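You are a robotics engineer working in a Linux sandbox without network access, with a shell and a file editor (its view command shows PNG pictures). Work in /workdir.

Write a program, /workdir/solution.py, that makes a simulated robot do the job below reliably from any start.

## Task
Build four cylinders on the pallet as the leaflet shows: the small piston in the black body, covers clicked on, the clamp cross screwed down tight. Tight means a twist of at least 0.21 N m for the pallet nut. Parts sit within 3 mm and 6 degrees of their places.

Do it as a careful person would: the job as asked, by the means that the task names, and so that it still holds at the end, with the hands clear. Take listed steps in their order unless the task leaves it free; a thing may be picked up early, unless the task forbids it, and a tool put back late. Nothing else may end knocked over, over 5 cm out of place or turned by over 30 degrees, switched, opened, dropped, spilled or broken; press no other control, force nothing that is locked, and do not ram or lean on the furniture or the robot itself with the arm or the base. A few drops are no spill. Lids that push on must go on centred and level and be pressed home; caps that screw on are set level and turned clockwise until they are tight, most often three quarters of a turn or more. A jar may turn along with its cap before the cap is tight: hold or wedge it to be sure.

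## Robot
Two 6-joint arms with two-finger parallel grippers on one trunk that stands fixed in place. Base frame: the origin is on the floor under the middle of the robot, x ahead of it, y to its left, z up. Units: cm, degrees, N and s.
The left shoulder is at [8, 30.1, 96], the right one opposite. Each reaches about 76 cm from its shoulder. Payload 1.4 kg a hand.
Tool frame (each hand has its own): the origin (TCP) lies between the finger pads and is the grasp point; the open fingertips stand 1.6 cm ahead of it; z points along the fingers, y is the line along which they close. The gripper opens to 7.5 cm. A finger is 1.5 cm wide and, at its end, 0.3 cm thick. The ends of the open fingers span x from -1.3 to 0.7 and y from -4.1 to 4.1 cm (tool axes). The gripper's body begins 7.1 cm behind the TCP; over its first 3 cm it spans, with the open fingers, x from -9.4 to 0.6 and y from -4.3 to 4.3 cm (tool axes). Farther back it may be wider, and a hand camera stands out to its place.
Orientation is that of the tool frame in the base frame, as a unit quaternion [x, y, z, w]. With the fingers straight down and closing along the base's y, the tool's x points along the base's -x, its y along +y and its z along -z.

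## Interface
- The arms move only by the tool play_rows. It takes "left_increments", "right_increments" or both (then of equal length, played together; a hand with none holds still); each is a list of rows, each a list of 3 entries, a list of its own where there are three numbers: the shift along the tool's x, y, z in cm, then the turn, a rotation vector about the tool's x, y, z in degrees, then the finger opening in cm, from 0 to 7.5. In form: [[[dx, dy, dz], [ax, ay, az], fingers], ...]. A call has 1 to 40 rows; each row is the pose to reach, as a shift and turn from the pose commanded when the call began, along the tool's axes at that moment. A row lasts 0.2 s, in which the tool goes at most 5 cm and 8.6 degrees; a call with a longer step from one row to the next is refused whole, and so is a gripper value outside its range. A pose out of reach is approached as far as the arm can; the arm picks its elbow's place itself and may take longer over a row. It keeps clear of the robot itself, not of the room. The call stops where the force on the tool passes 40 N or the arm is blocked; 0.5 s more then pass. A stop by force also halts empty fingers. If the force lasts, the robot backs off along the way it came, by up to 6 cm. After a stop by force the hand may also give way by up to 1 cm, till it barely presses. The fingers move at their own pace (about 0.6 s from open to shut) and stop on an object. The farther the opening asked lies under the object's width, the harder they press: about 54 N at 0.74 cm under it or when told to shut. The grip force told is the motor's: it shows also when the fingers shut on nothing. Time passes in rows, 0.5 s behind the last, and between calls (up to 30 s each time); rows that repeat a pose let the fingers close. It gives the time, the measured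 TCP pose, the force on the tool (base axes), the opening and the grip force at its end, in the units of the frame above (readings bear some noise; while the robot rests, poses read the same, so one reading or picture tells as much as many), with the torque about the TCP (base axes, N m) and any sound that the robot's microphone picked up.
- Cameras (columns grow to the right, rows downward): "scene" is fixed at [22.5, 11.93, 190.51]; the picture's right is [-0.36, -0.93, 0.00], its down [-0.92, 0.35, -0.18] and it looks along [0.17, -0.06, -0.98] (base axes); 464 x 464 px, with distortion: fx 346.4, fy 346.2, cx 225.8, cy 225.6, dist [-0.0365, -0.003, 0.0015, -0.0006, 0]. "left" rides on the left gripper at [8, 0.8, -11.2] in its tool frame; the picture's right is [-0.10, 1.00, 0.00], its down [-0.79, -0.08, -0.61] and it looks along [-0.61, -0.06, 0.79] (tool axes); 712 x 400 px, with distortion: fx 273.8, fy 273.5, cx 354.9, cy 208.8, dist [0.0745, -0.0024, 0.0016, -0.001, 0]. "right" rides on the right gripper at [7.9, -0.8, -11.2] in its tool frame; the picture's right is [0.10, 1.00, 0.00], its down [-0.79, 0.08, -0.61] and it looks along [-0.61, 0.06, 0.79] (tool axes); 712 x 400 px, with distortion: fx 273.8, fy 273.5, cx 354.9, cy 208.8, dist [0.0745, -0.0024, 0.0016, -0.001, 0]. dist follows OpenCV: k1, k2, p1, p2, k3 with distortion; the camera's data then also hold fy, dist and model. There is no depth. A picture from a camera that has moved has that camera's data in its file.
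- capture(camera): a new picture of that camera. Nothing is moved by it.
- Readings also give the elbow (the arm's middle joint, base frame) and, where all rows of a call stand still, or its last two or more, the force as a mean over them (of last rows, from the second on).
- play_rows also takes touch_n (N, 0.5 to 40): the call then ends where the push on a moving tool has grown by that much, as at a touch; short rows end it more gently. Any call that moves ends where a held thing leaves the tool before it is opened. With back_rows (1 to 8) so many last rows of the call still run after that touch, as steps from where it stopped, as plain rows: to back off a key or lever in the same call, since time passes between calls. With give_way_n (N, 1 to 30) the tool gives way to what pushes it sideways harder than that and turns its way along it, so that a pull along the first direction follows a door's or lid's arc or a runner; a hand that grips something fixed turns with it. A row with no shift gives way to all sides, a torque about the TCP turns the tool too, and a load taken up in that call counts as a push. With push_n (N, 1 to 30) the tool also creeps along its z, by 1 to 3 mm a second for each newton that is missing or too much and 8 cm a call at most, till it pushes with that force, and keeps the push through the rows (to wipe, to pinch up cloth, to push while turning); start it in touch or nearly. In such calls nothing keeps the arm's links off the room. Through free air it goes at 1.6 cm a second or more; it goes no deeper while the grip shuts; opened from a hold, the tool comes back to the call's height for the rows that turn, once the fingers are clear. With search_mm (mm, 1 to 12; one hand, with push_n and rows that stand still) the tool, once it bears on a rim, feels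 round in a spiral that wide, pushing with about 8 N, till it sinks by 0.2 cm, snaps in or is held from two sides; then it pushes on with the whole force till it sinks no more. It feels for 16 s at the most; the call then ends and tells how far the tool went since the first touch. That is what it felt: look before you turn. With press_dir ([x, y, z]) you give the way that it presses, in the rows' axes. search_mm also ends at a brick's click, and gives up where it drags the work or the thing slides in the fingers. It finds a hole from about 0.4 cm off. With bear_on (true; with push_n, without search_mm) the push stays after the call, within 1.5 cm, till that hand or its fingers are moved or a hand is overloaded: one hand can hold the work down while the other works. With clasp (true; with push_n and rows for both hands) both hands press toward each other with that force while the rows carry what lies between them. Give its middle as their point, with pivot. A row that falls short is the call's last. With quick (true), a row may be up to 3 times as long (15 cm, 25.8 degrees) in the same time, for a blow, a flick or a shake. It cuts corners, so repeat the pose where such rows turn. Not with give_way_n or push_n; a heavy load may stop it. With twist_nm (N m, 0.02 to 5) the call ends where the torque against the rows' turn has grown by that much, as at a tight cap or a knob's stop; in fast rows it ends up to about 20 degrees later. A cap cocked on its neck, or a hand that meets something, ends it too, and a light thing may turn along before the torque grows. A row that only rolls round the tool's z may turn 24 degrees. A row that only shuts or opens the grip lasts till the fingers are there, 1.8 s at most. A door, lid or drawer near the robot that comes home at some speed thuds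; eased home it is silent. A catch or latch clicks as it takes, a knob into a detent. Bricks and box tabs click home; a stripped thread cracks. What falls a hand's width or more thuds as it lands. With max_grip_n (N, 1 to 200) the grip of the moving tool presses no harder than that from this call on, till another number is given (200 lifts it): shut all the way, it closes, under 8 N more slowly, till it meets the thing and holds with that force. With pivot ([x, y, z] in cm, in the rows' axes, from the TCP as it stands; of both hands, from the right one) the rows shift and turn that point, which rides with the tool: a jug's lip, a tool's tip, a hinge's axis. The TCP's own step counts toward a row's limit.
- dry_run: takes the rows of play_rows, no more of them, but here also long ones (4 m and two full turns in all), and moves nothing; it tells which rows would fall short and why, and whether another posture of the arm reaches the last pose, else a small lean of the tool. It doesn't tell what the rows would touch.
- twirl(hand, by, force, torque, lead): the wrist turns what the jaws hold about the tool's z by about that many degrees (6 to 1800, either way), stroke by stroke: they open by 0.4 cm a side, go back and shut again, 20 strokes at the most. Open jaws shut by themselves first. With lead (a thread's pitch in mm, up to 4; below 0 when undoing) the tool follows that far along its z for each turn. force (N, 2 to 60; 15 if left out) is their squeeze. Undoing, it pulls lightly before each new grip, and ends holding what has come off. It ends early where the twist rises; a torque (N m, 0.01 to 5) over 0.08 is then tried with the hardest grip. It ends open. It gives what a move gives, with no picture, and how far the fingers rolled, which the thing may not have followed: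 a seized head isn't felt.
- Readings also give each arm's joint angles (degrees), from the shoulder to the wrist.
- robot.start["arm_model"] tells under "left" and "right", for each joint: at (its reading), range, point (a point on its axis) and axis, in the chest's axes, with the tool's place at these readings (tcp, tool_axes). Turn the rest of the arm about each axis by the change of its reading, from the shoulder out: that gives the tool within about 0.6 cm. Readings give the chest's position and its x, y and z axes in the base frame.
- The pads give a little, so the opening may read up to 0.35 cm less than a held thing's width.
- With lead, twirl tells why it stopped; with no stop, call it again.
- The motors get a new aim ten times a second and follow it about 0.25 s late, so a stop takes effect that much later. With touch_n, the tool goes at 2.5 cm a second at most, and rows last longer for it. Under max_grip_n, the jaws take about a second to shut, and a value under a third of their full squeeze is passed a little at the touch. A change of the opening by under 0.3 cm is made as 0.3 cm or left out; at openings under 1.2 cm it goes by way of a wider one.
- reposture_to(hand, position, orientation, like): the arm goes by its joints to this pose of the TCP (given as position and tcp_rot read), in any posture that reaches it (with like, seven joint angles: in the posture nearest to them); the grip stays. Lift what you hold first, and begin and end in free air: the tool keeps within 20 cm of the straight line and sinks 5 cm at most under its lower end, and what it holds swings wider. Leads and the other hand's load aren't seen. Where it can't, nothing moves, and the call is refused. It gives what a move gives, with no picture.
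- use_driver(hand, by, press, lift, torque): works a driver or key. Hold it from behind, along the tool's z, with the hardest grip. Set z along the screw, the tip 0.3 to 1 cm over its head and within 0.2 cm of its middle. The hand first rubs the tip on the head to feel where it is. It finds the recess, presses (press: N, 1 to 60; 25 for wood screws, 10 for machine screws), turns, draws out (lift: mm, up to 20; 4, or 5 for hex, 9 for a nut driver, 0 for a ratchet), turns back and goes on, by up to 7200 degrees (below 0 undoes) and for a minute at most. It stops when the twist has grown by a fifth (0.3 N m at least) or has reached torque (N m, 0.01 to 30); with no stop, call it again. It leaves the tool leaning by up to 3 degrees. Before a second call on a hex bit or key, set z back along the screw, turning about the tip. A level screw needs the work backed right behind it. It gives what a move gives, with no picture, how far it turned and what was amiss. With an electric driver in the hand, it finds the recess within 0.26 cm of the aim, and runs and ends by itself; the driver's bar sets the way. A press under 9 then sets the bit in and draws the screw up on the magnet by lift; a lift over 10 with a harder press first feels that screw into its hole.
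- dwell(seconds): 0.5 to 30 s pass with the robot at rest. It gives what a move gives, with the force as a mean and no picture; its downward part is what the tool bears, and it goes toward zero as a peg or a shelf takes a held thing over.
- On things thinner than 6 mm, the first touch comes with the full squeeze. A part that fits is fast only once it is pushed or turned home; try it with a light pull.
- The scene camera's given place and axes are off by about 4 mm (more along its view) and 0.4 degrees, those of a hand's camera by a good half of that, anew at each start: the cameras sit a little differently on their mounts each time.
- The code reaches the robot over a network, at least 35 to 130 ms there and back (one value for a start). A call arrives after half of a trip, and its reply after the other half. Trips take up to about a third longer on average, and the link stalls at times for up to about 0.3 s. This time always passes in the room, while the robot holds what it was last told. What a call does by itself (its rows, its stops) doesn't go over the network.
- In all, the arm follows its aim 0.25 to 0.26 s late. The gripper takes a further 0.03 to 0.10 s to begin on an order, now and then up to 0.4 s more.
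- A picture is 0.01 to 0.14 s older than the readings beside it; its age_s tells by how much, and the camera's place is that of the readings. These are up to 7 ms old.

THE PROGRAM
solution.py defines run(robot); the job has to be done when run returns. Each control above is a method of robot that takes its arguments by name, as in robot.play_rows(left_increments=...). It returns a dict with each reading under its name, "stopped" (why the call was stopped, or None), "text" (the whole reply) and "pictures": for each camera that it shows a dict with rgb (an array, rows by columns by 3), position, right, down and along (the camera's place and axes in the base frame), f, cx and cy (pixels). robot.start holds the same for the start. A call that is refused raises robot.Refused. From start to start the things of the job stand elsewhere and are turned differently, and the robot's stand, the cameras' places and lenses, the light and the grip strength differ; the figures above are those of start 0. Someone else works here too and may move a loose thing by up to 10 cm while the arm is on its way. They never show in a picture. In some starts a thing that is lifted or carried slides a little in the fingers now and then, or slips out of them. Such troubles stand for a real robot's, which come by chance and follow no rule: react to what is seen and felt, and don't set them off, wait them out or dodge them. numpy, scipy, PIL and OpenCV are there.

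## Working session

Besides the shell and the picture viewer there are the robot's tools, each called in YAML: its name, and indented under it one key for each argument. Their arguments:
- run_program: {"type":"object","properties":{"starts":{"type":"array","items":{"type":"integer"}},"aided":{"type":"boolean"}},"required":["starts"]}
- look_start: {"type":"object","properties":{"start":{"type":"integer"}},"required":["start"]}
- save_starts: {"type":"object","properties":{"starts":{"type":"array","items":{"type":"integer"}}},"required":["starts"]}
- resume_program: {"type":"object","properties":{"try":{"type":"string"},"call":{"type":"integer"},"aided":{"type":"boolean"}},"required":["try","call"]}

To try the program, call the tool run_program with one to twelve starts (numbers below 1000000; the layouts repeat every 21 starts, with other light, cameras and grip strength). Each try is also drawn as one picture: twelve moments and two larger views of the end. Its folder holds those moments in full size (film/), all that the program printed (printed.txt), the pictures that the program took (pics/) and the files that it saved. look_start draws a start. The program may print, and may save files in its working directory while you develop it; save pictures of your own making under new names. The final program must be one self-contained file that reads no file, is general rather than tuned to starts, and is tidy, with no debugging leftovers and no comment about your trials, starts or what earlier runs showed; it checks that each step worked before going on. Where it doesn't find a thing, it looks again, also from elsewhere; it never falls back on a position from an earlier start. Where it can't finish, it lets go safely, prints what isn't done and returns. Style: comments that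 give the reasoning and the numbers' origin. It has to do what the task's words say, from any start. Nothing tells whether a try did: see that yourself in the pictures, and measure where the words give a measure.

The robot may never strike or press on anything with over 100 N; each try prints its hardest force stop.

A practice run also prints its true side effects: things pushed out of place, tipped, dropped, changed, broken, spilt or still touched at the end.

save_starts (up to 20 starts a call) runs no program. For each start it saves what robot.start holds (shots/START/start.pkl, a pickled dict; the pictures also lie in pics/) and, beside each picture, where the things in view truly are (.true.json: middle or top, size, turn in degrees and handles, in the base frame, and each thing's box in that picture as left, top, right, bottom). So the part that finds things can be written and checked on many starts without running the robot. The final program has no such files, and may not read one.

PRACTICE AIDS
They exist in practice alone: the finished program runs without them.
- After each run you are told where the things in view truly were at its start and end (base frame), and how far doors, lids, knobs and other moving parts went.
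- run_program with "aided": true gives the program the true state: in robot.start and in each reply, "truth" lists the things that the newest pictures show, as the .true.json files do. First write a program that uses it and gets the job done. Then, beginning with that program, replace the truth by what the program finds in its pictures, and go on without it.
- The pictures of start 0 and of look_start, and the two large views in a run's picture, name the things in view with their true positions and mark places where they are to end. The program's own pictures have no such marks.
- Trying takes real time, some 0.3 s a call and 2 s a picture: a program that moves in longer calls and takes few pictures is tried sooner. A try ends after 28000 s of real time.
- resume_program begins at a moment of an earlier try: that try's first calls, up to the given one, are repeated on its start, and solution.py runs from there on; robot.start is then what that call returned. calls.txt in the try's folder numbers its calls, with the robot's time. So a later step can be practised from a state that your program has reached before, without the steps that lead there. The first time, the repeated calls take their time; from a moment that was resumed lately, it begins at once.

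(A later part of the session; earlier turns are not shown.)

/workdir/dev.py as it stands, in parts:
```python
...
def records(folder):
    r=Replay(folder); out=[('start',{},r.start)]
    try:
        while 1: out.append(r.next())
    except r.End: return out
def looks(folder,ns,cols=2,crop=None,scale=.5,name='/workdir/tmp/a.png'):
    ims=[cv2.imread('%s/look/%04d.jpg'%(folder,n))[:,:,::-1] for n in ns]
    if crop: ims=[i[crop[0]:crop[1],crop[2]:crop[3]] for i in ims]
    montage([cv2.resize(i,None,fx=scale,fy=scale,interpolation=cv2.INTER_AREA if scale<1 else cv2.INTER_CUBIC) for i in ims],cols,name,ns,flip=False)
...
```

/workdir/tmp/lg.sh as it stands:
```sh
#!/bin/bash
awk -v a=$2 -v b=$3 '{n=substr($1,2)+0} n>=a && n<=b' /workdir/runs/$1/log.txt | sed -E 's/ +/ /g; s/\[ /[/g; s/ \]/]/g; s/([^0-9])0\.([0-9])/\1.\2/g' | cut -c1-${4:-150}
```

```bash
cd /workdir; cat dev.py | head -120
```

```text
import json,glob,pickle,cv2
import numpy as np
from scipy.spatial.transform import Rotation as Rot
def load(i): return pickle.load(open(f'/workdir/shots/{i}/start.pkl','rb'))
def truth(i): return json.load(open(f'/workdir/shots/{i}/pics/000_scene.true.json'))['things']
def KD(p): return np.array([[p['f'],0,p['cx']],[0,p['fy'],p['cy']],[0,0,1.]]),np.array(p['dist'],float)
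def camR(p): return np.array([p['right'],p['down'],p['along']],float).T
def proj(p,X):
    K,D=KD(p); Xc=(np.atleast_2d(X)-np.array(p['position']))@camR(p)
    return cv2.projectPoints(Xc.astype(float),np.zeros(3),np.zeros(3),K,D)[0][:,0]
def ray(p,uv):
    K,D=KD(p); n=cv2.undistortPoints(np.array(uv,float).reshape(-1,1,2),K,D)[:,0]
    return np.c_[n,np.ones(len(n))]@camR(p).T
def onz(p,uv,z):
    d=ray(p,uv); o=np.array(p['position']); return o+d*((z-o[2])/d[:,2])[:,None]
def topview(p,z=74,x0=15,x1=100,y0=-60,y1=75,s=6):
    xs=np.arange(x1,x0,-1/s); ys=np.arange(y1,y0,-1/s)
    X,Y=np.meshgrid(xs,ys,indexing='ij')
    uv=proj(p,np.c_[X.ravel(),Y.ravel(),np.full(X.size,z)]).reshape(*X.shape,2).astype(np.float32)
    return cv2.remap(p['rgb'],uv[...,0],uv[...,1],cv2.INTER_CUBIC)
def pics(run):
    L=pickle.load(open(glob.glob(f'/workdir/runs/{run:03d}_*')[0]+'/log.pkl','rb'))
    return {e[1]:e[3] for e in L if e[0]=='pic'},L
def montage(ims,cols=2,name='/workdir/tmp/a.png',labels=None,flip=True,scale=1):
    ims=[np.ascontiguousarray(i[::-1,::-1] if flip else i) for i in ims]
    if scale!=1: ims=[cv2.resize(i,None,fx=scale,fy=scale,interpolation=cv2.INTER_CUBIC) for i in ims]
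    H=max(i.shape[0] for i in ims); W=max(i.shape[1] for i in ims)
    ims=[np.pad(i,((0,H-i.shape[0]),(0,W-i.shape[1]),(0,0))) for i in ims]
    if labels:
        for i,l in zip(ims,labels): cv2.putText(i,str(l),(4,16),0,0.55,(255,255,0),1,cv2.LINE_AA)
    while len(ims)%cols: ims.append(np.zeros_like(ims[0]))
    cv2.imwrite(name,np.vstack([np.hstack(ims[i:i+cols]) for i in range(0,len(ims),cols)])[:,:,::-1])
def circ(c,r,n=48):
    a=np.linspace(0,2*np.pi,n,endpoint=False); return np.array(c)+np.c_[r*np.cos(a),r*np.sin(a),0*a]
def overlay(p,T):
    im=p['rgb'].copy()
    for t in T:
        c=t['centre']; 
        if ((np.array(c)-p['position'])@p['along'])<3: continue
        if t['name'] in('cylinder pallet','clamp cross'):
            a=np.radians(t['yaw']);R=np.array([[np.cos(a),-np.sin(a)],[np.sin(a),np.cos(a)]])
            X=np.c_[np.array([[1,1],[1,-1],[-1,-1],[-1,1]])*np.array(t['size'][:2])/2@R.T+c[:2],np.full(4,74.)]
            cv2.polylines(im,[(proj(p,X)*16).astype(np.int32)],True,(0,255,0),1,cv2.LINE_AA,4)
        else:
            for z in t['foot_top_z']:
                uv=proj(p,circ([c[0],c[1],z],t['size'][0]/2))
                if abs(uv).max()<2000: cv2.polylines(im,[(uv*16).astype(np.int32)],True,(0,255,0),1,cv2.LINE_AA,4)
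    return im
def src(ns=None,upto=99):
    ns={} if ns is None else ns
    for f in sorted(glob.glob('/workdir/src/s*.py')):
        if int(f.split('/')[-1][1:3])<=upto: exec(compile(open(f).read(),f,'exec'),ns)
    return ns
def drawfit(fit,im=None,s=1,pic=None):
    e=fit.edges; pic=pic or e.picture
    im=(255*(pic.raw/255.)**0.75).astype(np.uint8) if im is None else im
    if s!=1 and im.shape[0]==pic.raw.shape[0]: im=cv2.resize(im,None,fx=s,fy=s,interpolation=cv2.INTER_CUBIC)
    if e is None: return im
    st=np.array(fit.poses)[e.owner]; X=np.einsum('kij,kj->ki',st[:,:3,:3],e.own)+st[:,:3,3]
    for uv,f,c in zip(pic.project(X),fit.found,e.change):
        col=((0,255,0) if c else (0,255,255)) if f else ((255,0,255) if c else (255,255,255))
        cv2.circle(im,tuple(np.rint(((uv+0.5)*s-0.5)*8).astype(int)),int(max(4,2.5*s)),col,-1,cv2.LINE_AA,3)
    return im
def pics2(run,start):
    L=pickle.load(open(f'/workdir/runs/{run:03d}_start{start}/log.pkl','rb'))
    return {e[1]:e[3] for e in L if e[0]=='pic'},L
class Replay:
    replay=True
    class Refused(Exception): pass
    class End(BaseException): pass
    def __init__(s,folder,upto=10**9):
        s.f=open(folder+'/rec.pkl','rb'); s.n=0; s.t=0; s.upto=upto; s.start=s.next()[2]
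    def next(s):
        try: name,kw,rep=pickle.load(s.f)
        except EOFError: raise s.End()
        for p in rep.get('pictures',{}).values(): p['rgb']=cv2.imdecode(p['rgb'],1)
        return name,kw,rep
    def __getattr__(s,name):
        def call(**kw):
            s.n+=1
            if s.n>s.upto: raise s.End()
            n,k,rep=s.next()
            if n!=name: print('replay diverges at',s.n,name,n); raise s.End()
            if 'refused' in rep: raise s.Refused(rep['refused'])
            s.t=rep.get('t',s.t); return rep
        return call
def records(folder):
    r=Replay(folder); out=[('start',{},r.start)]
    try:
        while 1: out.append(r.next())
    except r.End: return out
def looks(folder,ns,cols=2,crop=None,scale=.5,name='/workdir/tmp/a.png'):
    ims=[cv2.imread('%s/look/%04d.jpg'%(folder,n))[:,:,::-1] for n in ns]
    if crop: ims=[i[crop[0]:crop[1],crop[2]:crop[3]] for i in ims]
    montage([cv2.resize(i,None,fx=scale,fy=scale,interpolation=cv2.INTER_AREA if scale<1 else cv2.INTER_CUBIC) for i in ims],cols,name,ns,flip=False)
def scatter(panels,cols,xl,yl,size=220,name='/workdir/tmp/a.png'):
    ims=[]
    for title,X,Y,C in panels:
        im=np.full((size,size,3),255,np.uint8); f=lambda x,y:(int((x-xl[0])/(xl[1]-xl[0])*(size-1)),int((yl[1]-y)/(yl[1]-yl[0])*(size-1)))
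        for y in np.arange(np.ceil(yl[0]*2)/2,yl[1],.5): cv2.line(im,f(xl[0],y),f(xl[1],y),(200,200,200) if y else (0,0,0))
        cv2.line(im,f(0,yl[0]),f(0,yl[1]),(0,0,0)); cv2.rectangle(im,(0,0),(size-1,size-1),(0,0,0))
        for x,y,c in zip(X,Y,C): cv2.circle(im,f(x,y),1,[(220,0,0),(0,150,0),(0,0,255)][c],-1)
        cv2.putText(im,title,(4,14),0,.45,(0,0,0)); ims.append(im)
    montage(ims,cols,name,flip=False)
```

```bash
cd /workdir; tmp/lg.sh 012_start1 101 135 130 | grep -v "looked for\|look shift"; python - <<'E'
import dev
dev.looks('runs/012_start1',[90,93,100,115],cols=2,scale=.55)
E
ls runs/012_start1/look | sed -n 20,50p | tr '\n' ' '
```

```text
[101 115] l 1 rows [60.39 5.76 79.92] lag [-.06 -.26 -.16] F [6.4 -1.9 -.9] T [.02 .07 .04] w 3.88 
[101 115] m3 [.1 .13 .13]
[102 116] l 1 rows [60.28 5.61 79.48] lag [-.03 -.21 -.14] F [-1.4 .7 .2] T [.04 .01 0.] w 3.88 
[102 116] m4 [-.01 -.01 .02]
[103 117] l 3 rows [60.33 5.65 79.07] lag [-.07 -.24 -.77] F [-5.8 2.6 3.3] T [.03 .05 .03] w 3.88 
[103 117] down to .8 [.04 .03 .59]
[104 118] l 2 rows [60.32 5.63 79.06] lag [-.06 -.22 -1.21] F [-3. 1.8 3.2] T [-.02 .05 .01] w 3.88 
[104 118] down to .8 [.03 .01 .58]
[105 120] l 5 rows [60.06 5.73 80.46] lag [.21 -.32 .85] F [-.4 .4 -1.] T [-.02 -.03 .01] w 3.88 
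[106 120] hold share .88/71 surprise 1.2 loose [.06 -.03 -.05 -.25 -.32 -0.] used [.04 -.01 -.04 -.18 -.24 0.]
[107 121] l 2 rows [60.25 5.69 80.44] lag [.01 -.27 .03] F [1.6 .3 .7] T [0. .04 -.01] w 3.88 
[107 121] m1 [-.03 .06 -.16]
[108 122] l 1 rows [60.34 5.48 80.28] lag [-.05 -.12 -.11] F [6.1 -1.4 -2.3] T [.05 .04 .02] w 3.88 
[108 122] m2 [.06 -.15 .13]
[109 122] hold share .93/69 surprise 1.5 loose [.08 -.04 -.04 -.28 -.28 -.01] used [.04 -.02 -.04 -.19 -.21 0.]
[110 124] l 2 rows [60.28 5.63 79.83] lag [-.05 -.14 -.14] F [-.7 0. -.3] T [-.01 .01 0.] w 3.88 
[110 124] m3 [-.01 .01 .04]
[111 124] l 1 rows [60.16 5.68 79.4] lag [.08 -.2 -.07] F [1. 0. -.1] T [.03 .02 .04] w 3.88 
[111 124] m4 [-.14 .06 -.06]
[112 126] l 3 rows [60.16 5.68 80.5] lag [.16 -.23 .84] F [1.3 -.4 -1.1] T [.02 -.02 .02] w 3.88 
[113 126] hold share .86/72 surprise 1.4 loose [.07 -.04 -.04 -.26 -.23 -.01] used [.04 -.02 -.04 -.17 -.17 0.]
[114 127] l 2 rows [60.21 5.65 80.45] lag [.12 -.2 .04] F [-1.8 .3 -.6] T [.02 .02 .01] w 3.88 
[114 127] m1 [-.09 .03 -.14]
[115 128] l 1 rows [60.25 5.59 80.1] lag [.16 -.17 .08] F [.6 .3 -.2] T [.04 .02 0.] w 3.88 
[115 128] m2 [-.04 -.04 -.04]
[116 128] hold share .91/66 surprise 1.1 loose [.06 -.03 -.04 -.23 -.28 -0.] used [.03 -.02 -.04 -.17 -.21 0.]
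[117 129] l 1 rows [60.3 5.57 80.04] lag [.14 -.11 -.17] F [-2. -.2 .3] T [.01 .01 -.01] w 3.88 
[117 129] m3 [.01 -.06 .25]
[118 130] l 2 rows [60.34 5.59 79.58] lag [.09 -.09 -.21] F [.6 -.1 1.] T [0. .03 -.01] w 3.88 
[118 130] m4 [.05 -.04 .12]
[119 131] l 3 rows [60.64 5.28 79.14] lag [-.26 .24 -.87] F [-6. .7 2.1] T [-.05 -.03 .01] w 3.88 
[119 131] down to .8 [.36 -.35 .66]
[120 132] l 2 rows [60.77 5.34 79.12] lag [-.39 .18 -1.3] F [-2. .5 2.4] T [.01 .04 -.01] w 3.88 
[120 132] down to .8 [.49 -.29 .64]
[121 134] l 5 rows [60.02 5.5 80.51] lag [.38 .03 .76] F [-2.5 .5 -.6] T [-.06 -.04 -.04] w 3.88 
[122 134] hold share .92/74 surprise 1.3 loose [.07 -.04 -.04 -.23 -.23 -.01] used [.04 -.02 -.04 -.16 -.17 0.]
[123 135] l 2 rows [60.35 5.4 80.62] lag [.08 -.06 -.19] F [-2.5 .2 .5] T [-.03 .03 -.02] w 3.88 
[123 135] m1 [.02 -.04 .02]
[124 136] l 1 rows [60.18 5.44 79.59] lag [.23 -.05 .37] F [-5.8 2.1 -.4] T [-.06 0. -.02] w 3.88 
[124 136] m2 [-.14 -0. -.55]
[125 136] hold share .90/67 surprise 2.0 loose [.09 -.06 -.03 -.76 -.8 .02] used [.04 -.02 -.03 -.49 -.54 -0.]
[126 138] l 1 rows [60.4 5.61 79.74] lag [.16 -.2 .41] F [.6 0. -.4] T [0. -.02 .01] w 3.88 
[126 138] m3 [.08 .14 -.04]
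[127 138] l 1 rows [60.28 5.54 79.32] lag [.22 -.22 .53] F [2. -.7 -1.4] T [.05 0. .01] w 3.88 
[127 138] m4 [-.04 .07 -.13]
[128 140] l 3 rows [60.64 5.41 79.16] lag [-.12 -.14 -.26] F [-4.2 1.5 .6] T [0. .03 .02] w 3.88 
[128 140] down to .8 [.32 -.06 .69]
[129 140] l 2 rows [60.77 5.31 79.19] lag [-.26 -.04 -.73] F [-1.3 .1 1.8] T [.05 .03 .02] w 3.88 
[129 140] down to .8 [.45 -.16 .71]
[130 142] l 5 rows [60.39 5.57 81.05] lag [.13 -.3 .86] F [-1. .1 -.7] T [.02 -.02 .03] w 3.88 
[131 142] hold share .95/85 surprise 1.8 loose [.08 -.05 -.04 -.23 -.26 -0.] used [.05 -.03 -.04 -.14 -.16 0.]
[132 144] l 2 rows [60.27 5.72 80.87] lag [.19 -.13 .19] F [-.6 -.4 -.3] T [.01 -.01 0.] w 3.88 
[132 144] m1 [.01 -.07 .28]
[133 144] l 2 rows [60.33 5.71 80.34] lag [.12 -.06 -0.] F [-.3 -1. -.5] T [.01 .06 .02] w 3.88 
[133 144] m2 [.07 -.07 .19]
[134 144] hold share .91/70 surprise 1.2 loose [.07 -.03 -.04 -.29 -.27 -0.] used [.04 -.02 -.04 -.19 -.2 0.]
[135 146] l 2 rows [60.32 5.8 79.91] lag [.05 -.05 -.12] F [3.8 -1.9 0.] T [.02 .07 0.] w 3.88 
[135 146] m3 [.07 -.01 .12]
0085.jpg 0088.jpg 0090.jpg 0093.jpg 0097.jpg 0100.jpg 0106.jpg 0109.jpg 0113.jpg 0116.jpg 0122.jpg 0125.jpg 0131.jpg 0134.jpg 0140.jpg 0143.jpg 0149.jpg 0152.jpg 0156.jpg 0159.jpg 0163.jpg 0166.jpg 0172.jpg 0175.jpg 0179.jpg 0182.jpg 0188.jpg 0191.jpg 0195.jpg 0198.jpg [ WARN:0@0.364] global loadsave.cpp:275 findDecoder imread_('runs/012_start1/look/0115.jpg'): can't open/read file: check file path/integrity
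Traceback (most recent call last):
  File "<stdin>", line 2, in <module>
  File "/workdir/dev.py", line 93, in looks
    ims=[cv2.imread('%s/look/%04d.jpg'%(folder,n))[:,:,::-1] for n in ns]
         ~~~~~~~~~~~~~~~~~~~~~~~~~~~~~~~~~~~~~~~~~^^^^^^^^^^
TypeError: 'NoneType' object is not subscriptable
```

```bash
cd /workdir; python - <<'E'
import dev
dev.looks('runs/012_start1',[85,88,100,116],cols=2,scale=.55)
R=dev.records('runs/012_start1')
print(R[100][2].keys())
for n in (85,88,90,93,100,106,116,122,198):
    T=R[n][2].get('truth')
    for t in T:
        if t['name']=='cylinder body' and abs(t['centre'][2]-75.6)>0.15 or t['name']=='cylinder pallet': print(n,{k:v for k,v in t.items() if k not in('box',)})
E
```

```text
dict_keys(['stopped', 'text', 'taken', 'truth', 'pictures'])
85 {'name': 'cylinder pallet', 'centre': [56.5, 1.9, 79.0], 'size': [15.8, 12.4, 8.1], 'yaw': -90.0, 'tilt': 0, 'foot_top_z': [75.0, 83.1]}
88 {'name': 'cylinder pallet', 'centre': [56.5, 1.9, 79.0], 'size': [15.8, 12.4, 8.1], 'yaw': -90.0, 'tilt': 0, 'foot_top_z': [75.0, 83.1]}
88 {'name': 'cylinder body', 'centre': [44.3, 35.2, 76.4], 'size': [4.0, 4.0, 3.2], 'yaw': 94.0, 'tilt': 1, 'foot_top_z': [74.7, 78.0]}
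90 {'name': 'cylinder pallet', 'centre': [56.5, 1.9, 79.0], 'size': [15.8, 12.4, 8.1], 'yaw': -90.0, 'tilt': 0, 'foot_top_z': [75.0, 83.1]}
90 {'name': 'cylinder body', 'centre': [60.0, 5.4, 80.2], 'size': [4.0, 4.0, 3.2], 'yaw': 10.0, 'tilt': 0, 'foot_top_z': [78.6, 81.8]}
93 {'name': 'cylinder pallet', 'centre': [56.5, 1.9, 79.0], 'size': [15.8, 12.4, 8.1], 'yaw': -90.0, 'tilt': 0, 'foot_top_z': [75.0, 83.1]}
93 {'name': 'cylinder body', 'centre': [60.1, 5.2, 78.7], 'size': [4.0, 4.0, 3.2], 'yaw': 9.0, 'tilt': 0, 'foot_top_z': [77.1, 80.3]}
100 {'name': 'cylinder pallet', 'centre': [56.5, 1.9, 79.0], 'size': [15.8, 12.4, 8.1], 'yaw': -90.0, 'tilt': 0, 'foot_top_z': [75.0, 83.1]}
100 {'name': 'cylinder body', 'centre': [60.0, 5.0, 79.1], 'size': [4.0, 4.0, 3.2], 'yaw': 9.0, 'tilt': 0, 'foot_top_z': [77.5, 80.7]}
106 {'name': 'cylinder pallet', 'centre': [56.5, 1.9, 79.0], 'size': [15.8, 12.4, 8.1], 'yaw': -90.0, 'tilt': 0, 'foot_top_z': [75.0, 83.1]}
106 {'name': 'cylinder body', 'centre': [59.7, 5.3, 79.4], 'size': [4.0, 4.0, 3.2], 'yaw': 9.0, 'tilt': 1, 'foot_top_z': [77.7, 81.0]}
116 {'name': 'cylinder pallet', 'centre': [56.5, 1.9, 79.0], 'size': [15.8, 12.4, 8.1], 'yaw': -90.0, 'tilt': 0, 'foot_top_z': [75.0, 83.1]}
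116 {'name': 'cylinder body', 'centre': [59.9, 5.0, 79.1], 'size': [4.0, 4.0, 3.2], 'yaw': 9.0, 'tilt': 0, 'foot_top_z': [77.5, 80.7]}
122 {'name': 'cylinder pallet', 'centre': [56.5, 1.9, 79.0], 'size': [15.8, 12.4, 8.1], 'yaw': -90.0, 'tilt': 0, 'foot_top_z': [75.0, 83.1]}
122 {'name': 'cylinder body', 'centre': [59.7, 5.0, 79.5], 'size': [4.0, 4.0, 3.2], 'yaw': 9.0, 'tilt': 1, 'foot_top_z': [77.8, 81.1]}
198 {'name': 'cylinder pallet', 'centre': [56.5, 1.9, 79.0], 'size': [15.8, 12.4, 8.1], 'yaw': -90.0, 'tilt': 0, 'foot_top_z': [75.0, 83.1]}
198 {'name': 'cylinder body', 'centre': [60.0, 5.5, 79.2], 'size': [4.0, 4.0, 3.2], 'yaw': 7.0, 'tilt': 1, 'foot_top_z': [77.6, 80.9]}
```

View /workdir/tmp/a.png

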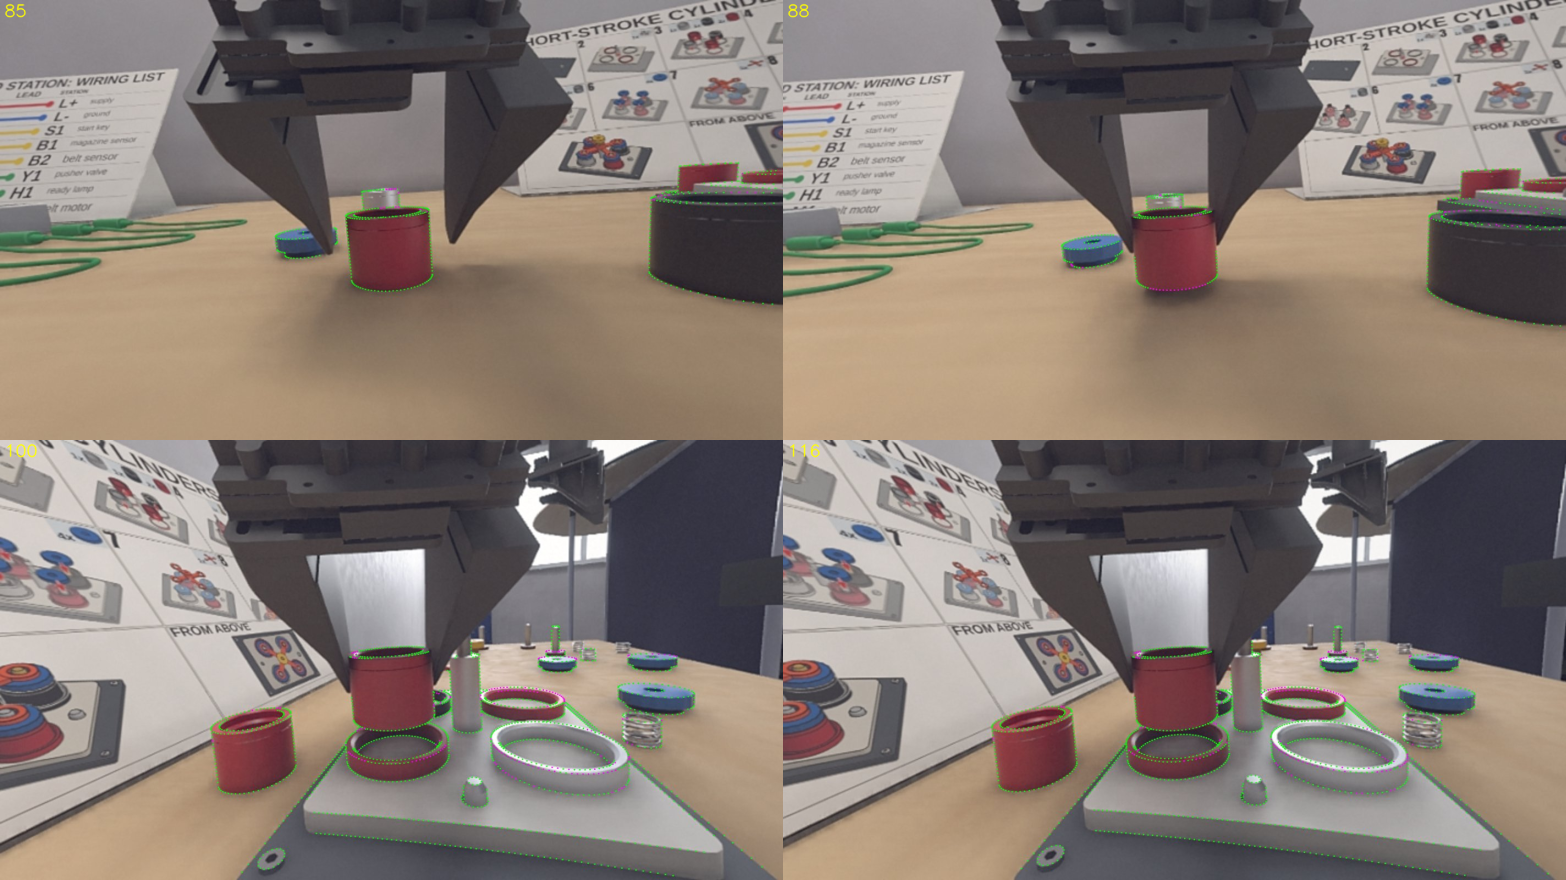

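```bash
cd /workdir; for s in 6 8; do echo == $s; grep "HOP\|TROUBLE\|down to\|taken\|stands\|DROP" runs/012_start$s/log.txt | sed -E 's/ +/ /g; s/\[ /[/g; s/ \]/]/g; s/([^0-9])0\.([0-9])/\1.\2/g; s/9999+[0-9]//; s/0000+[0-9]//' | cut -c1-110 | tail -26; done
```

```text
== 6
[85 93] down to 1.0 [-.08 -.03 .02]
[88 96] stands pallet [.04 -.02 -.04] lean .1
[88 96] HOP red body [42.26 29.22] left cost 1.4 tilt 20 yaws 0 20 [59.31 14.83 75.8] True
[94 104] taken red body width 3.87 off [.09 .03 .82]
[104 115] down to .8 [.02 .02 .43]
[105 116] down to .8 [-.03 -.05 -.03]
[108 119] stands red body [-.02 -.03 .06] lean .6
[108 119] HOP black body [68.38 20.84] left cost 4.3 tilt 50 yaws -10 -30 [59.16 8.04 75.8] True
[121 132] taken black body width 3.87 off [.36 .01 .84]
[131 142] down to .8 [.13 -.06 .62]
[132 143] down to .8 [.12 -.06 .57]
[140 150] down to .8 [.12 .07 .55]
[141 151] down to .8 [.08 -.03 .5]
[149 158] down to .8 [.33 -.14 .68]
[150 158] down to .8 [.45 -.11 .65]
[158 165] down to .8 [.16 -.11 .49]
[159 166] down to .8 [.18 -.07 .49]
[167 173] down to .8 [.03 -.01 .53]
[168 174] down to .8 [.06 -.02 .48]
[176 180] down to .8 [.28 -.14 .71]
[177 181] down to .8 [.53 -.27 .69]
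[185 188] down to .8 [.26 -.13 .73]
[186 189] down to .8 [.27 -.13 .68]
[194 196] down to .8 [.3 -.05 .42]
[195 197] down to .8 [.28 -.06 .33]
[196 199] TROUBLE the black body doesn't go in
== 8
[146 180] DROPPED silver body [49.01 22.12] : [[1.0, .0, .0], [.0, 1.0, .0], [.0, .0, 1.0]]
[149 183] HOP silver body [47.36 30.74] left cost .0 tilt 20 yaws 0 -25 [48.07 10.49 75.8] True
[158 193] taken silver body width 3.88 off [.02 -.03 .92]
[182 216] down to .8 [-.04 .06 .19]
[185 218] stands silver body [-.05 .04 .07] lean .7
[185 218] HOP small piston [41.98 -5.55] left cost .0 tilt 25 yaws -45 -30 [54.97 3.71 76.2] True
[196 230] taken small piston width .84 off [.17 0. .89]
[213 246] down to 2.0 [.2 -.07 .94]
[214 247] down to 2.0 [.18 -.2 .88]
[222 255] down to 2.0 [.01 -.11 .86]
[223 256] down to 2.0 [.11 -.18 .85]
[238 269] down to 2.0 [.17 .02 .93]
[239 270] down to 2.0 [.17 0. .88]
[247 278] down to 2.0 [.17 -.08 .88]
[248 279] down to 2.0 [.34 -.16 .85]
[263 292] down to 2.0 [.13 -.08 .99]
[264 293] down to 2.0 [.2 .03 .93]
[279 307] down to 2.0 [.07 -.07 .83]
[280 308] down to 2.0 [.12 -.04 .85]
[288 316] down to 2.0 [.01 -0. .92]
[289 318] down to 2.0 [.02 -.03 .91]
[297 325] down to 2.0 [.02 -.05 .44]
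[298 326] down to 2.0 [.07 .03 .17]
[299 328] down to .4 [.01 -.07 .49]
[300 329] down to .4 [.06 .04 .37]
[301 331] TROUBLE the small piston doesn't go in
```

```bash
cd /workdir; for s in 7; do echo == $s; grep "HOP\|TROUBLE\|down to\|taken\|stands\|DROP\|pressed" runs/012_start$s/log.txt | sed -E 's/ +/ /g; s/\[ /[/g; s/ \]/]/g; s/([^0-9])0\.([0-9])/\1.\2/g; s/9999+[0-9]//; s/0000+[0-9]//' | cut -c1-110 | tail -36; done; tail -12 runs/012_start2/log.txt | sed -E 's/ +/ /g' | cut -c1-330
```

```text
== 7
[426 490] pressed 14 [-.52 0. -.39]
[427 492] pressed 18 [-.63 .01 -.52]
[428 493] pressed 22 [-.87 -.09 -.87]
[429 495] pressed 26 [-.16 .23 .12]
[437 502] down to 4.3 [-0. .04 .26]
[438 504] down to 2.96 [-.03 -.01 .36]
[439 504] down to 2.96 [-.11 .05 -.13]
[440 508] pressed 14 [-.6 -.17 -.4]
[441 510] pressed 18 [-.78 -.09 -.55]
[442 512] pressed 22 [-.15 .11 .04]
[457 526] down to 4.3 [-.02 -.03 .1]
[458 527] down to 2.96 [-.13 -.16 .37]
[459 528] down to 2.96 [-.15 -.16 .32]
[481 546] down to 4.3 [.07 .04 .1]
[482 548] down to 2.96 [-.01 .07 .09]
[483 551] pressed 14 [-.57 -.02 -.37]
[484 553] pressed 18 [-.61 -.06 -.47]
[485 555] pressed 22 [-.06 .22 .1]
[493 563] down to 4.3 [-.16 .06 .19]
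[494 564] down to 2.96 [.07 .14 .65]
[495 565] down to 2.96 [.23 .29 .58]
[503 573] down to 4.3 [.03 -.08 .05]
[504 574] down to 2.96 [-.16 .02 .31]
[505 575] down to 2.96 [-.12 .01 -.19]
[506 579] pressed 14 [-.72 -.09 -.39]
[507 580] pressed 18 [-.84 -.03 -.49]
[508 582] pressed 22 [-.35 .28 .1]
[530 603] down to 4.3 [.04 -.07 .09]
[531 604] down to 2.96 [.23 .13 .65]
[532 605] down to 2.96 [.38 .27 .58]
[540 613] down to 4.3 [-.02 .01 .11]
[541 614] down to 2.96 [0. .18 .19]
[542 618] pressed 14 [-.45 .09 -.4]
[543 620] pressed 18 [-.55 .08 -.56]
[544 622] pressed 22 [.01 .37 .07]
[545 623] TROUBLE the cover doesn't go in
[772 1035] r 1 rows [55.02 -5.72 84.95] lag [0.08 2.34 0.42] F [-3.1 -5.7 -0.6] T [ 0. -0.04 -0.11] w 4.17 ['stops so far: 7']
[773 1037] r 4 rows [57.37 -4.14 85.88] lag [-1.05 1.97 -0.05] F [ 6.3 -1.1 1.4] T [-0.03 0.04 -0.14] w 4.2 ['stops so far: 7']
[774 1038] r 1 rows [57.24 -4.12 85.03] lag [-0.92 1.94 0.82] F [ 5.8 -1.9 -0.2] T [0. 0.08 0.01] w 3.01 ['stops so far: 7']
[775 1042] r 17 rows [54.73 -2.42 84.68] lag [0.23 0.67 0.56] F [-3.4 -4.4 -4.5] T [-0.25 0.1 0.07] w 2.97 {'twist_nm': 0.15} ['stops so far: 7']
[776 1044] r 1 rows [54.51 -1.96 84.7 ] lag [0.46 0.2 0.53] F [-2.2 -2.9 -3. ] T [-0.01 -0.04 0.02] w 4.17 ['stops so far: 7']
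[777 1047] r 15 rows [54.14 -5. 86.49] lag [ 1.03 2.85 -0.96] F [-8.8 -8.3 3.4] T [ 0. -0.1 -0.16] w 4.17 ['stops so far: 7']
[778 1047] look shift [0. 0. 0.] [0. 0. 0.] basepl:0.03/64 clampc:0.10/314 cover:0.04/32 largep:0.27/6 largep:0.20/8 cover:0.06/64 blackb:0.00/19 cover:0.01/57 redbod:0.13/22 redbod:0.06/21 pallet:0.06/143 cover:0.14/33 nut:0.05/83 largep:0.22/5 smallp:0.06/16 silver:0.41/7
[778 1047] STROKE turned 2325 height 7.89 [np.float64(0.07)]
[779 1049] r 1 rows [53.08 -5.44 84.98] lag [2.09 3.29 0.66] F [-6.6 -8. 0.6] T [ 0.05 -0.05 -0.1 ] w 4.17 ['stops so far: 7']
[780 1051] r 5 rows [54.66 -5.27 86.29] lag [0. 0. 0.] F [-10.2 -4.4 -5.5] T [ 0.07 -0.12 -0.01] w 4.17 ['stops so far: 8, the hardest at 40 N', 'stopped in row 5 (right hand): the force on the tool passed its limit at 40 N (the readings are from after the stop); the commanded pose is now the measured one']
[780 1051] TROUBLE the right hand met something
[781 1056] r 20 rows [ 34.73 -42.56 96.57] lag [-1.58 -0.11 0.22] F [-0.3 -0.4 1. ] T [ 0.01 -0.03 0.04] w 4.17 ['stops so far: 8, the hardest at 40 N']
```

```bash
cd /workdir; cat > tmp/key.sh <<'E'
#!/bin/bash
# key.sh RUN from to pattern
awk -v a=$2 -v b=$3 '{n=substr($1,2)+0} n>=a && n<=b' /workdir/runs/$1/log.txt | grep -E "${4:-HOP|TROUBLE|down to|taken|stands|DROP|pressed|STROKE|strokes|NOT SEEN|hangs}" | sed -E 's/ +/ /g; s/\[ /[/g; s/ \]/]/g; s/([^0-9])0\.([0-9])/\1.\2/g; s/9999+[0-9]//; s/0000+[0-9]//' | cut -c1-${5:-110}
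E
chmod +x tmp/key.sh; tmp/key.sh 012_start7 380 426;  tmp/lg.sh 012_start7 423 432 260; tmp/key.sh 012_start2 600 780 "HOP|STROKE|strokes|stop.*row"
```

```text
[380 428] stands cover [-.02 -.05 .02] lean .2
[380 428] HOP cover [41.93 45.59] left cost .2 tilt 20 yaws 25 10 [54.99 10.1 78.46] True
[389 439] taken cover width 3.86 off [.21 .05 .88]
[399 450] down to 4.3 [.14 .01 .32]
[400 451] down to 4.3 [.08 -.07 -.08]
[401 452] down to 2.96 [.01 -.09 .17]
[402 455] pressed 14 [-.22 -.03 -.18]
[403 456] pressed 18 [-.33 -.08 -.39]
[407 461] stands cover [-.04 .05 .05] lean .3
[407 461] HOP cover [29.97 22.5] right cost .2 tilt 30 yaws 65 40 [48.21 3.4 78.46] True
[414 475] taken cover width 3.86 off [.1 .03 .68]
[424 485] down to 4.3 [-.04 .04 -.04]
[425 486] down to 2.96 [-.04 -.03 -.02]
[426 490] pressed 14 [-.52 0. -.39]
[423 484] r 1 rows [48.01 3.23 82.96] lag [.03 -.1 -.27] F [.4 .6 -1.] T [-.01 .05 -.03] w 3.86 
[423 484] m4 [.04 .05 .04]
[424 485] r 4 rows [47.93 3.21 81.97] lag [.09 -.12 -.28] F [.1 .2 .3] T [-.04 .04 0.] w 3.86 
[424 485] down to 4.3 [-.04 .04 -.04]
[425 486] r 3 rows [47.93 3.15 80.65] lag [.09 -.06 -.3] F [-2.4 -3. .8] T [0. -.02 .02] w 3.86 
[425 486] down to 2.96 [-.04 -.03 -.02]
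[426 490] r 15 rows [47.44 3.18 79.97] lag [-4.95 -4.75 -7.2] F [1.5 1.1 14.7] T [.06 .16 .03] w 3.86 
[426 490] pressed 14 [-.52 0. -.39]
[427 492] r 5 rows [47.34 3.19 79.84] lag [-6.59 -6.22 -8.72] F [.9 1.3 17.5] T [.04 .12 -.01] w 3.86 
[427 492] pressed 18 [-.63 .01 -.52]
[428 493] r 4 rows [47.09 3.08 79.49] lag [-8.14 -7.64 -9.82] F [1.3 1.4 20.5] T [.11 .1 -.02] w 3.86 
[428 493] pressed 22 [-.87 -.09 -.87]
[429 495] r 4 rows [47.81 3.41 80.48] lag [0. 0. 0.] F [-1.4 -2.1 4.] T [-.02 -.01 .01] w 3.86 ['stops so far: 1', 'stopped in row 4 (right hand): the arm was blocked (hand on something outside); the commanded pose is now the measured one']
[429 495] pressed 26 [-.16 .23 .12]
[430 497] r 6 rows [47.29 2.86 83.06] lag [.66 .27 1.96] F [-.6 .6 -.9] T [.02 -.05 .01] w 3.86 ['stops so far: 1']
[431 497] hold share .90/55 surprise 4.2 loose [-.14 .11 .02 -.06 -.03 0.] used [-.05 .04 .06 -.23 -.23 0.]
[431 497] look shift [.08 -.11 -.09] [-.05 0. -.13] *cover:.90/55 basepl:.63/163 clampc:.95/106 blackb:.91/24 largep:.90/11 cover:.83/37 cover:.85/39 largep:.44/10 smallp:1.00/6 cover:.87/38 redbod:.43/7 silver:.97/23 redbod:.39/51 pallet:.85/343
[432 498] r 2 rows [47.48 2.93 82.91] lag [.45 .2 1.25] F [1.2 1.1 .4] T [.01 -.04 .03] w 3.86 ['stops so far: 1']
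[432 498] m1 [-.47 -.24 -1.14]
[616 740] HOP nut [48.28 -34.12] right cost .2 tilt 30 yaws -5 30 [56.24 -3.47 82.8] True
[643 772] strokes 35.0 -30.0 90.0 first 30.088089103125867 -25.0
[647 780] STROKE turned 54 height 7.89 [np.float64(.04)]
[654 794] STROKE turned 173 height 7.89 [np.float64(.06)]
[660 808] STROKE turned 292 height 7.89 [np.float64(.09)]
[667 822] STROKE turned 412 height 7.89 [np.float64(.11)]
[674 837] STROKE turned 531 height 7.89 [np.float64(.08)]
[681 852] STROKE turned 651 height 7.89 [np.float64(.09)]
[688 866] STROKE turned 771 height 7.89 [np.float64(.04)]
[695 879] STROKE turned 890 height 7.89 [np.float64(.11)]
[702 893] STROKE turned 1010 height 7.89 [np.float64(.08)]
[709 906] STROKE turned 1130 height 7.89 [np.float64(.05)]
[716 920] STROKE turned 1250 height 7.89 [np.float64(.06)]
[723 934] STROKE turned 1370 height 7.89 [np.float64(.09)]
[730 949] STROKE turned 1490 height 7.89 [np.float64(.08)]
[737 963] STROKE turned 1609 height 7.89 [np.float64(.06)]
[744 977] STROKE turned 1728 height 7.89 [np.float64(.05)]
[750 991] STROKE turned 1848 height 7.89 [np.float64(.09)]
[757 1005] STROKE turned 1968 height 7.89 [np.float64(.11)]
[764 1020] STROKE turned 2087 height 7.89 [np.float64(.05)]
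[771 1034] STROKE turned 2207 height 7.89 [np.float64(.08)]
[778 1047] STROKE turned 2325 height 7.89 [np.float64(.07)]
[780 1051] r 5 rows [54.66 -5.27 86.29] lag [0. 0. 0.] F [-10.2 -4.4 -5.5] T [.07 -.12 -.01] w 4.17 ['stops so
```

```bash
cd /workdir; tmp/lg.sh 012_start2 638 668 200 | sed "s/\['stops so far: [0-9]*'\]//"; python - <<'E'
import dev
dev.looks('runs/012_start2',[640,647,654,778],cols=2,scale=.55)
E
```

```text
[638 767] r 2 rows [56.06 -3.66 86.99] lag [.55 -.23 .19] F [2.6 .8 .5] T [-.01 .06 -.04] w 3.04 
[638 767] m1 [.07 -.04 -0.]
[639 768] r 1 rows [56.07 -3.59 86.76] lag [.46 -.26 -.04] F [2.1 .7 .8] T [0. -.02 0.] w 3.04 
[639 768] m2 [.09 .03 .21]
[640 768] hold share .90/67 surprise .1 loose [.01 -0. .02 -.05 .04 0.] used [0. -.01 .01 -.04 .04 0.]
[640 768] look shift [.08 -.17 .01] [-.03 -.01 -.06] *nut:.90/67 basepl:.99/82 clampc:.93/297 cover:.86/28 largep:.38/9 largep:.28/10 cover:.98/34 blackb:.63/16 cover:.78/50 redbod:.86/14 pallet:.90/1
[641 770] r 2 rows [55.98 -3.71 86.15] lag [.47 -.17 .01] F [-4.7 -2.8 .2] T [.02 .01 -.01] w 3.04 
[641 770] m3 [-.01 -.09 -.04]
[642 771] r 1 rows [56.02 -3.62 86.09] lag [.44 -.2 -.23] F [-1.5 -.8 -.1] T [-.01 0. .02] w 3.04 
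[642 771] m4 [.03 0. .22]
[643 772] r 2 rows [55.91 -3.62 85.43] lag [.53 -.2 -.28] F [-.1 -1. 2.4] T [.04 -.01 0.] w 3.04 
[643 772] down to 7.8 [-.08 -0. .09]
[643 772] strokes 35.0 -30.0 90.0 first 30.088089103125867 -25.0
[644 775] r 8 rows [56.07 -3.1 85.61] lag [.4 -.46 -.47] F [1.1 .9 2.1] T [-.32 .43 .04] w 3.04 {'twist_nm': .15} 
[645 776] r 1 rows [56. -3.17 85.46] lag [.47 -.39 -.3] F [-3. -1.6 -.9] T [.04 -.05 .01] w 4.17 
[646 780] r 14 rows [57.52 -3.32 86.71] lag [-.81 -.66 -1.53] F [-5.2 -1.3 -.8] T [-.01 -.02 -.08] w 4.17 
[647 780] look shift [0. 0. 0.] [0. -0. -0.] basepl:.06/49 clampc:.06/316 cover:.01/43 largep:.18/6 largep:.19/9 cover:.01/47 cover:.09/33 redbod:.15/27 redbod:.00/6 pallet:.10/98 cover:.13/30 nut:.17
[647 780] STROKE turned 54 height 7.89 [np.float64(.04)]
[648 781] r 1 rows [56.46 -3.76 85.76] lag [.24 -.22 -.48] F [-5.7 -1.2 -.3] T [-.04 -.09 0.] w 4.17 
[649 782] r 1 rows [56.37 -3.76 85.26] lag [.11 -.24 -.3] F [-2.3 -2. -1.] T [-.02 -.02 .02] w 4.17 
[650 783] r 1 rows [56.77 -3.69 85.34] lag [-.29 -.32 -.41] F [5.6 2. 3.] T [-.21 .36 .04] w 3.08 
[651 789] r 17 rows [55.82 -3.19 85.11] lag [.27 -.36 -.1] F [-3.6 -3.2 1.6] T [-.36 .18 .06] w 3.08 {'twist_nm': .15} 
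[652 790] r 1 rows [55.83 -3.11 85.15] lag [.27 -.44 -.14] F [.5 1.1 1.] T [-.01 -.02 0.] w 4.17 
[653 794] r 15 rows [57.24 -3.29 86.77] lag [-.88 -.73 -1.75] F [-5.9 -1.3 .1] T [0. 0. 0.] w 4.2 
[654 794] look shift [0. 0. 0.] [0. 0. -0.] basepl:.11/47 clampc:.07/315 cover:.01/44 largep:.09/6 largep:.40/8 cover:.04/46 cover:.11/35 redbod:.01/26 redbod:.00/6 pallet:.13/92 cover:.16/25 nut:.16/
[654 794] STROKE turned 173 height 7.89 [np.float64(.06)]
[655 795] r 1 rows [56.27 -3.75 85.51] lag [.08 -.27 -.38] F [-5.5 -1.9 .1] T [.02 -.02 -.01] w 4.2 
[656 797] r 1 rows [56.81 -3.68 85.61] lag [-.46 -.35 -.5] F [-3.3 -1.8 .6] T [-.04 .09 -.08] w 3.08 
[657 803] r 17 rows [55.88 -3.15 85.43] lag [.19 -.43 -.51] F [-3.9 -3. .5] T [-.44 .3 .09] w 3.08 {'twist_nm': .15} 
[658 804] r 1 rows [55.64 -3.29 85.3] lag [.42 -.28 -.35] F [-.5 -.9 -.4] T [-.02 0. .04] w 4.17 
[659 808] r 15 rows [57.4 -3.34 86.75] lag [-1.06 -.71 -1.79] F [-5.7 -2.1 -.2] T [0. -.04 -.04] w 4.2 
[660 808] look shift [0. 0. 0.] [-0. 0. -0.] basepl:.08/49 clampc:.07/316 cover:.00/42 largep:.09/6 largep:.40/8 cover:.05/48 cover:.11/36 redbod:.09/24 redbod:.00/7 pallet:.15/93 cover:.11/26 nut:.15
[660 808] STROKE turned 292 height 7.89 [np.float64(.09)]
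[661 809] r 1 rows [56.42 -3.77 85.33] lag [-.09 -.28 -.27] F [-7.4 -2. -2.8] T [.01 -.04 .03] w 4.17 
[662 810] r 1 rows [56.39 -3.79 85.4] lag [-.24 -.27 -.23] F [-6.3 -2.5 -1.2] T [-.03 -.02 -.06] w 4.17 
[663 811] r 1 rows [56.76 -3.71 85.43] lag [-.61 -.35 -.28] F [-4.8 -1.4 .4] T [-.01 .09 -.03] w 3.08 
[664 817] r 17 rows [55.91 -2.89 85.57] lag [-.16 -.69 -.54] F [-3.3 -3.2 0.] T [-.24 .14 .11] w 3.04 {'twist_nm': .15} 
[665 818] r 1 rows [55.36 -3.27 85.19] lag [.38 -.31 -.08] F [-1.3 -1.2 -.7] T [.02 -.06 .03] w 4.17 
[666 822] r 15 rows [57.38 -3.42 87.04] lag [-1.36 -.62 -1.95] F [-4.5 -2. -.4] T [-.11 .17 .04] w 4.17 
[667 822] look shift [0. -0. -0.] [-0. -0. 0.] basepl:.06/49 clampc:.10/309 cover:.12/42 largep:.36/6 largep:.00/8 cover:.00/48 cover:.25/36 redbod:.12/26 redbod:.00/7 pallet:.06/90 cover:.10/28 nut:.
[667 822] STROKE turned 412 height 7.89 [np.float64(.11)]
[668 823] r 1 rows [56.2 -3.97 85.59] lag [-.2 -.08 -.37] F [1.1 .1 -1.] T [0. -.06 -.01] w 4.17 
```

View /workdir/tmp/a.png

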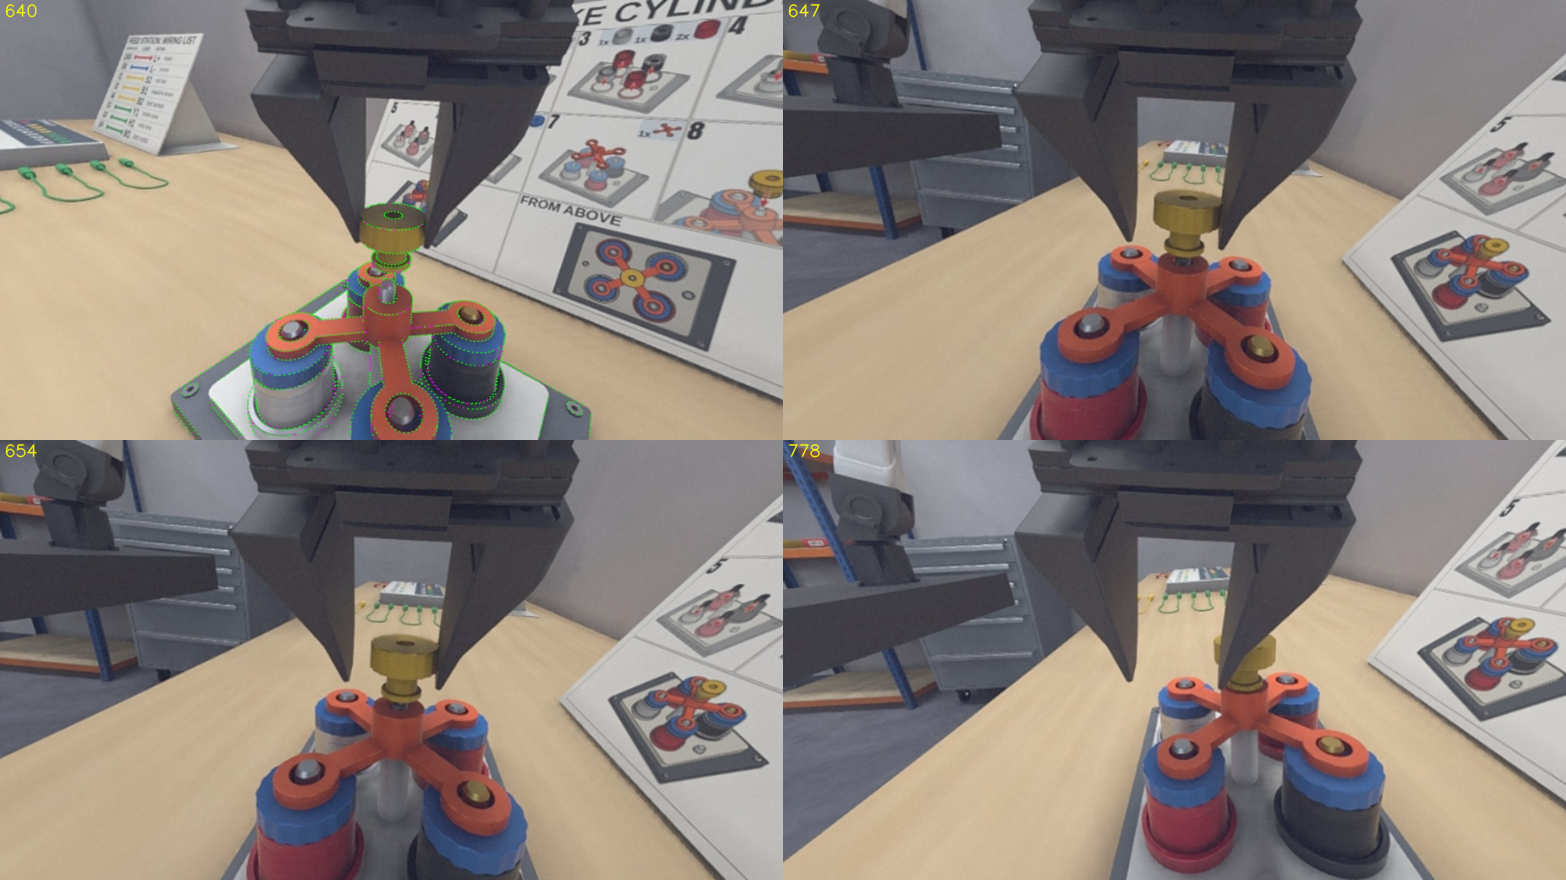

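```bash
cd /workdir; python - <<'E'
import dev
R=dev.records('runs/012_start7')
for n in range(424,446):
    name,kw,rep=R[n]
    if name=='capture':
        for t in rep['truth']:
            if t['name'] in('cylinder body','cylinder cover','large piston') and abs(t['centre'][0]-48)<2.5 and abs(t['centre'][1]-3.6)<2.5: print(n,t['name'],t['centre'],t['tilt'],t['foot_top_z'])
    else:
        x=[l for l in rep['text'].split('\n') if 'heard' in l or 'sound' in l]
        if x: print(n,x)
for n in range(len(R)):
    x=[l for l in R[n][2].get('text','').split('\n') if 'heard' in l]
    if x: print(n,x)
dev.looks('runs/012_start7',[421,431,434,446],cols=2,scale=1,crop=(250,700,400,1100))
E
ls runs/012_start7/look | grep 04[1-5]
```

```text
431 cylinder body [47.9, 3.4, 77.8] 13 [75.7, 79.9]
431 large piston [47.5, 3.2, 80.7] 3 [78.4, 83.1]
431 cylinder cover [47.5, 3.2, 81.7] 3 [80.9, 82.5]
434 cylinder body [48.1, 3.6, 77.4] 0 [75.8, 79.0]
434 large piston [48.1, 3.6, 78.5] 0 [76.2, 80.8]
434 cylinder cover [47.8, 3.4, 81.7] 2 [81.0, 82.5]
444 cylinder body [47.1, 3.0, 80.0] 3 [78.3, 81.7]
444 large piston [47.1, 3.0, 81.1] 3 [78.7, 83.4]
444 cylinder cover [47.1, 3.0, 81.9] 3 [81.1, 82.7]
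376 ['heard: snap']
403 ['heard: snap']
0041.jpg
0043.jpg
0410.jpg
0413.jpg
0416.jpg
0418.jpg
0421.jpg
0431.jpg
0434.jpg
0444.jpg
0447.jpg
0451.jpg
0454.jpg[ WARN:0@1.683] global loadsave.cpp:275 findDecoder imread_('runs/012_start7/look/0446.jpg'): can't open/read file: check file path/integrity
Traceback (most recent call last):
  File "<stdin>", line 14, in <module>
  File "/workdir/dev.py", line 93, in looks
    ims=[cv2.imread('%s/look/%04d.jpg'%(folder,n))[:,:,::-1] for n in ns]
         ~~~~~~~~~~~~~~~~~~~~~~~~~~~~~~~~~~~~~~~~~^^^^^^^^^^
TypeError: 'NoneType' object is not subscriptable
```

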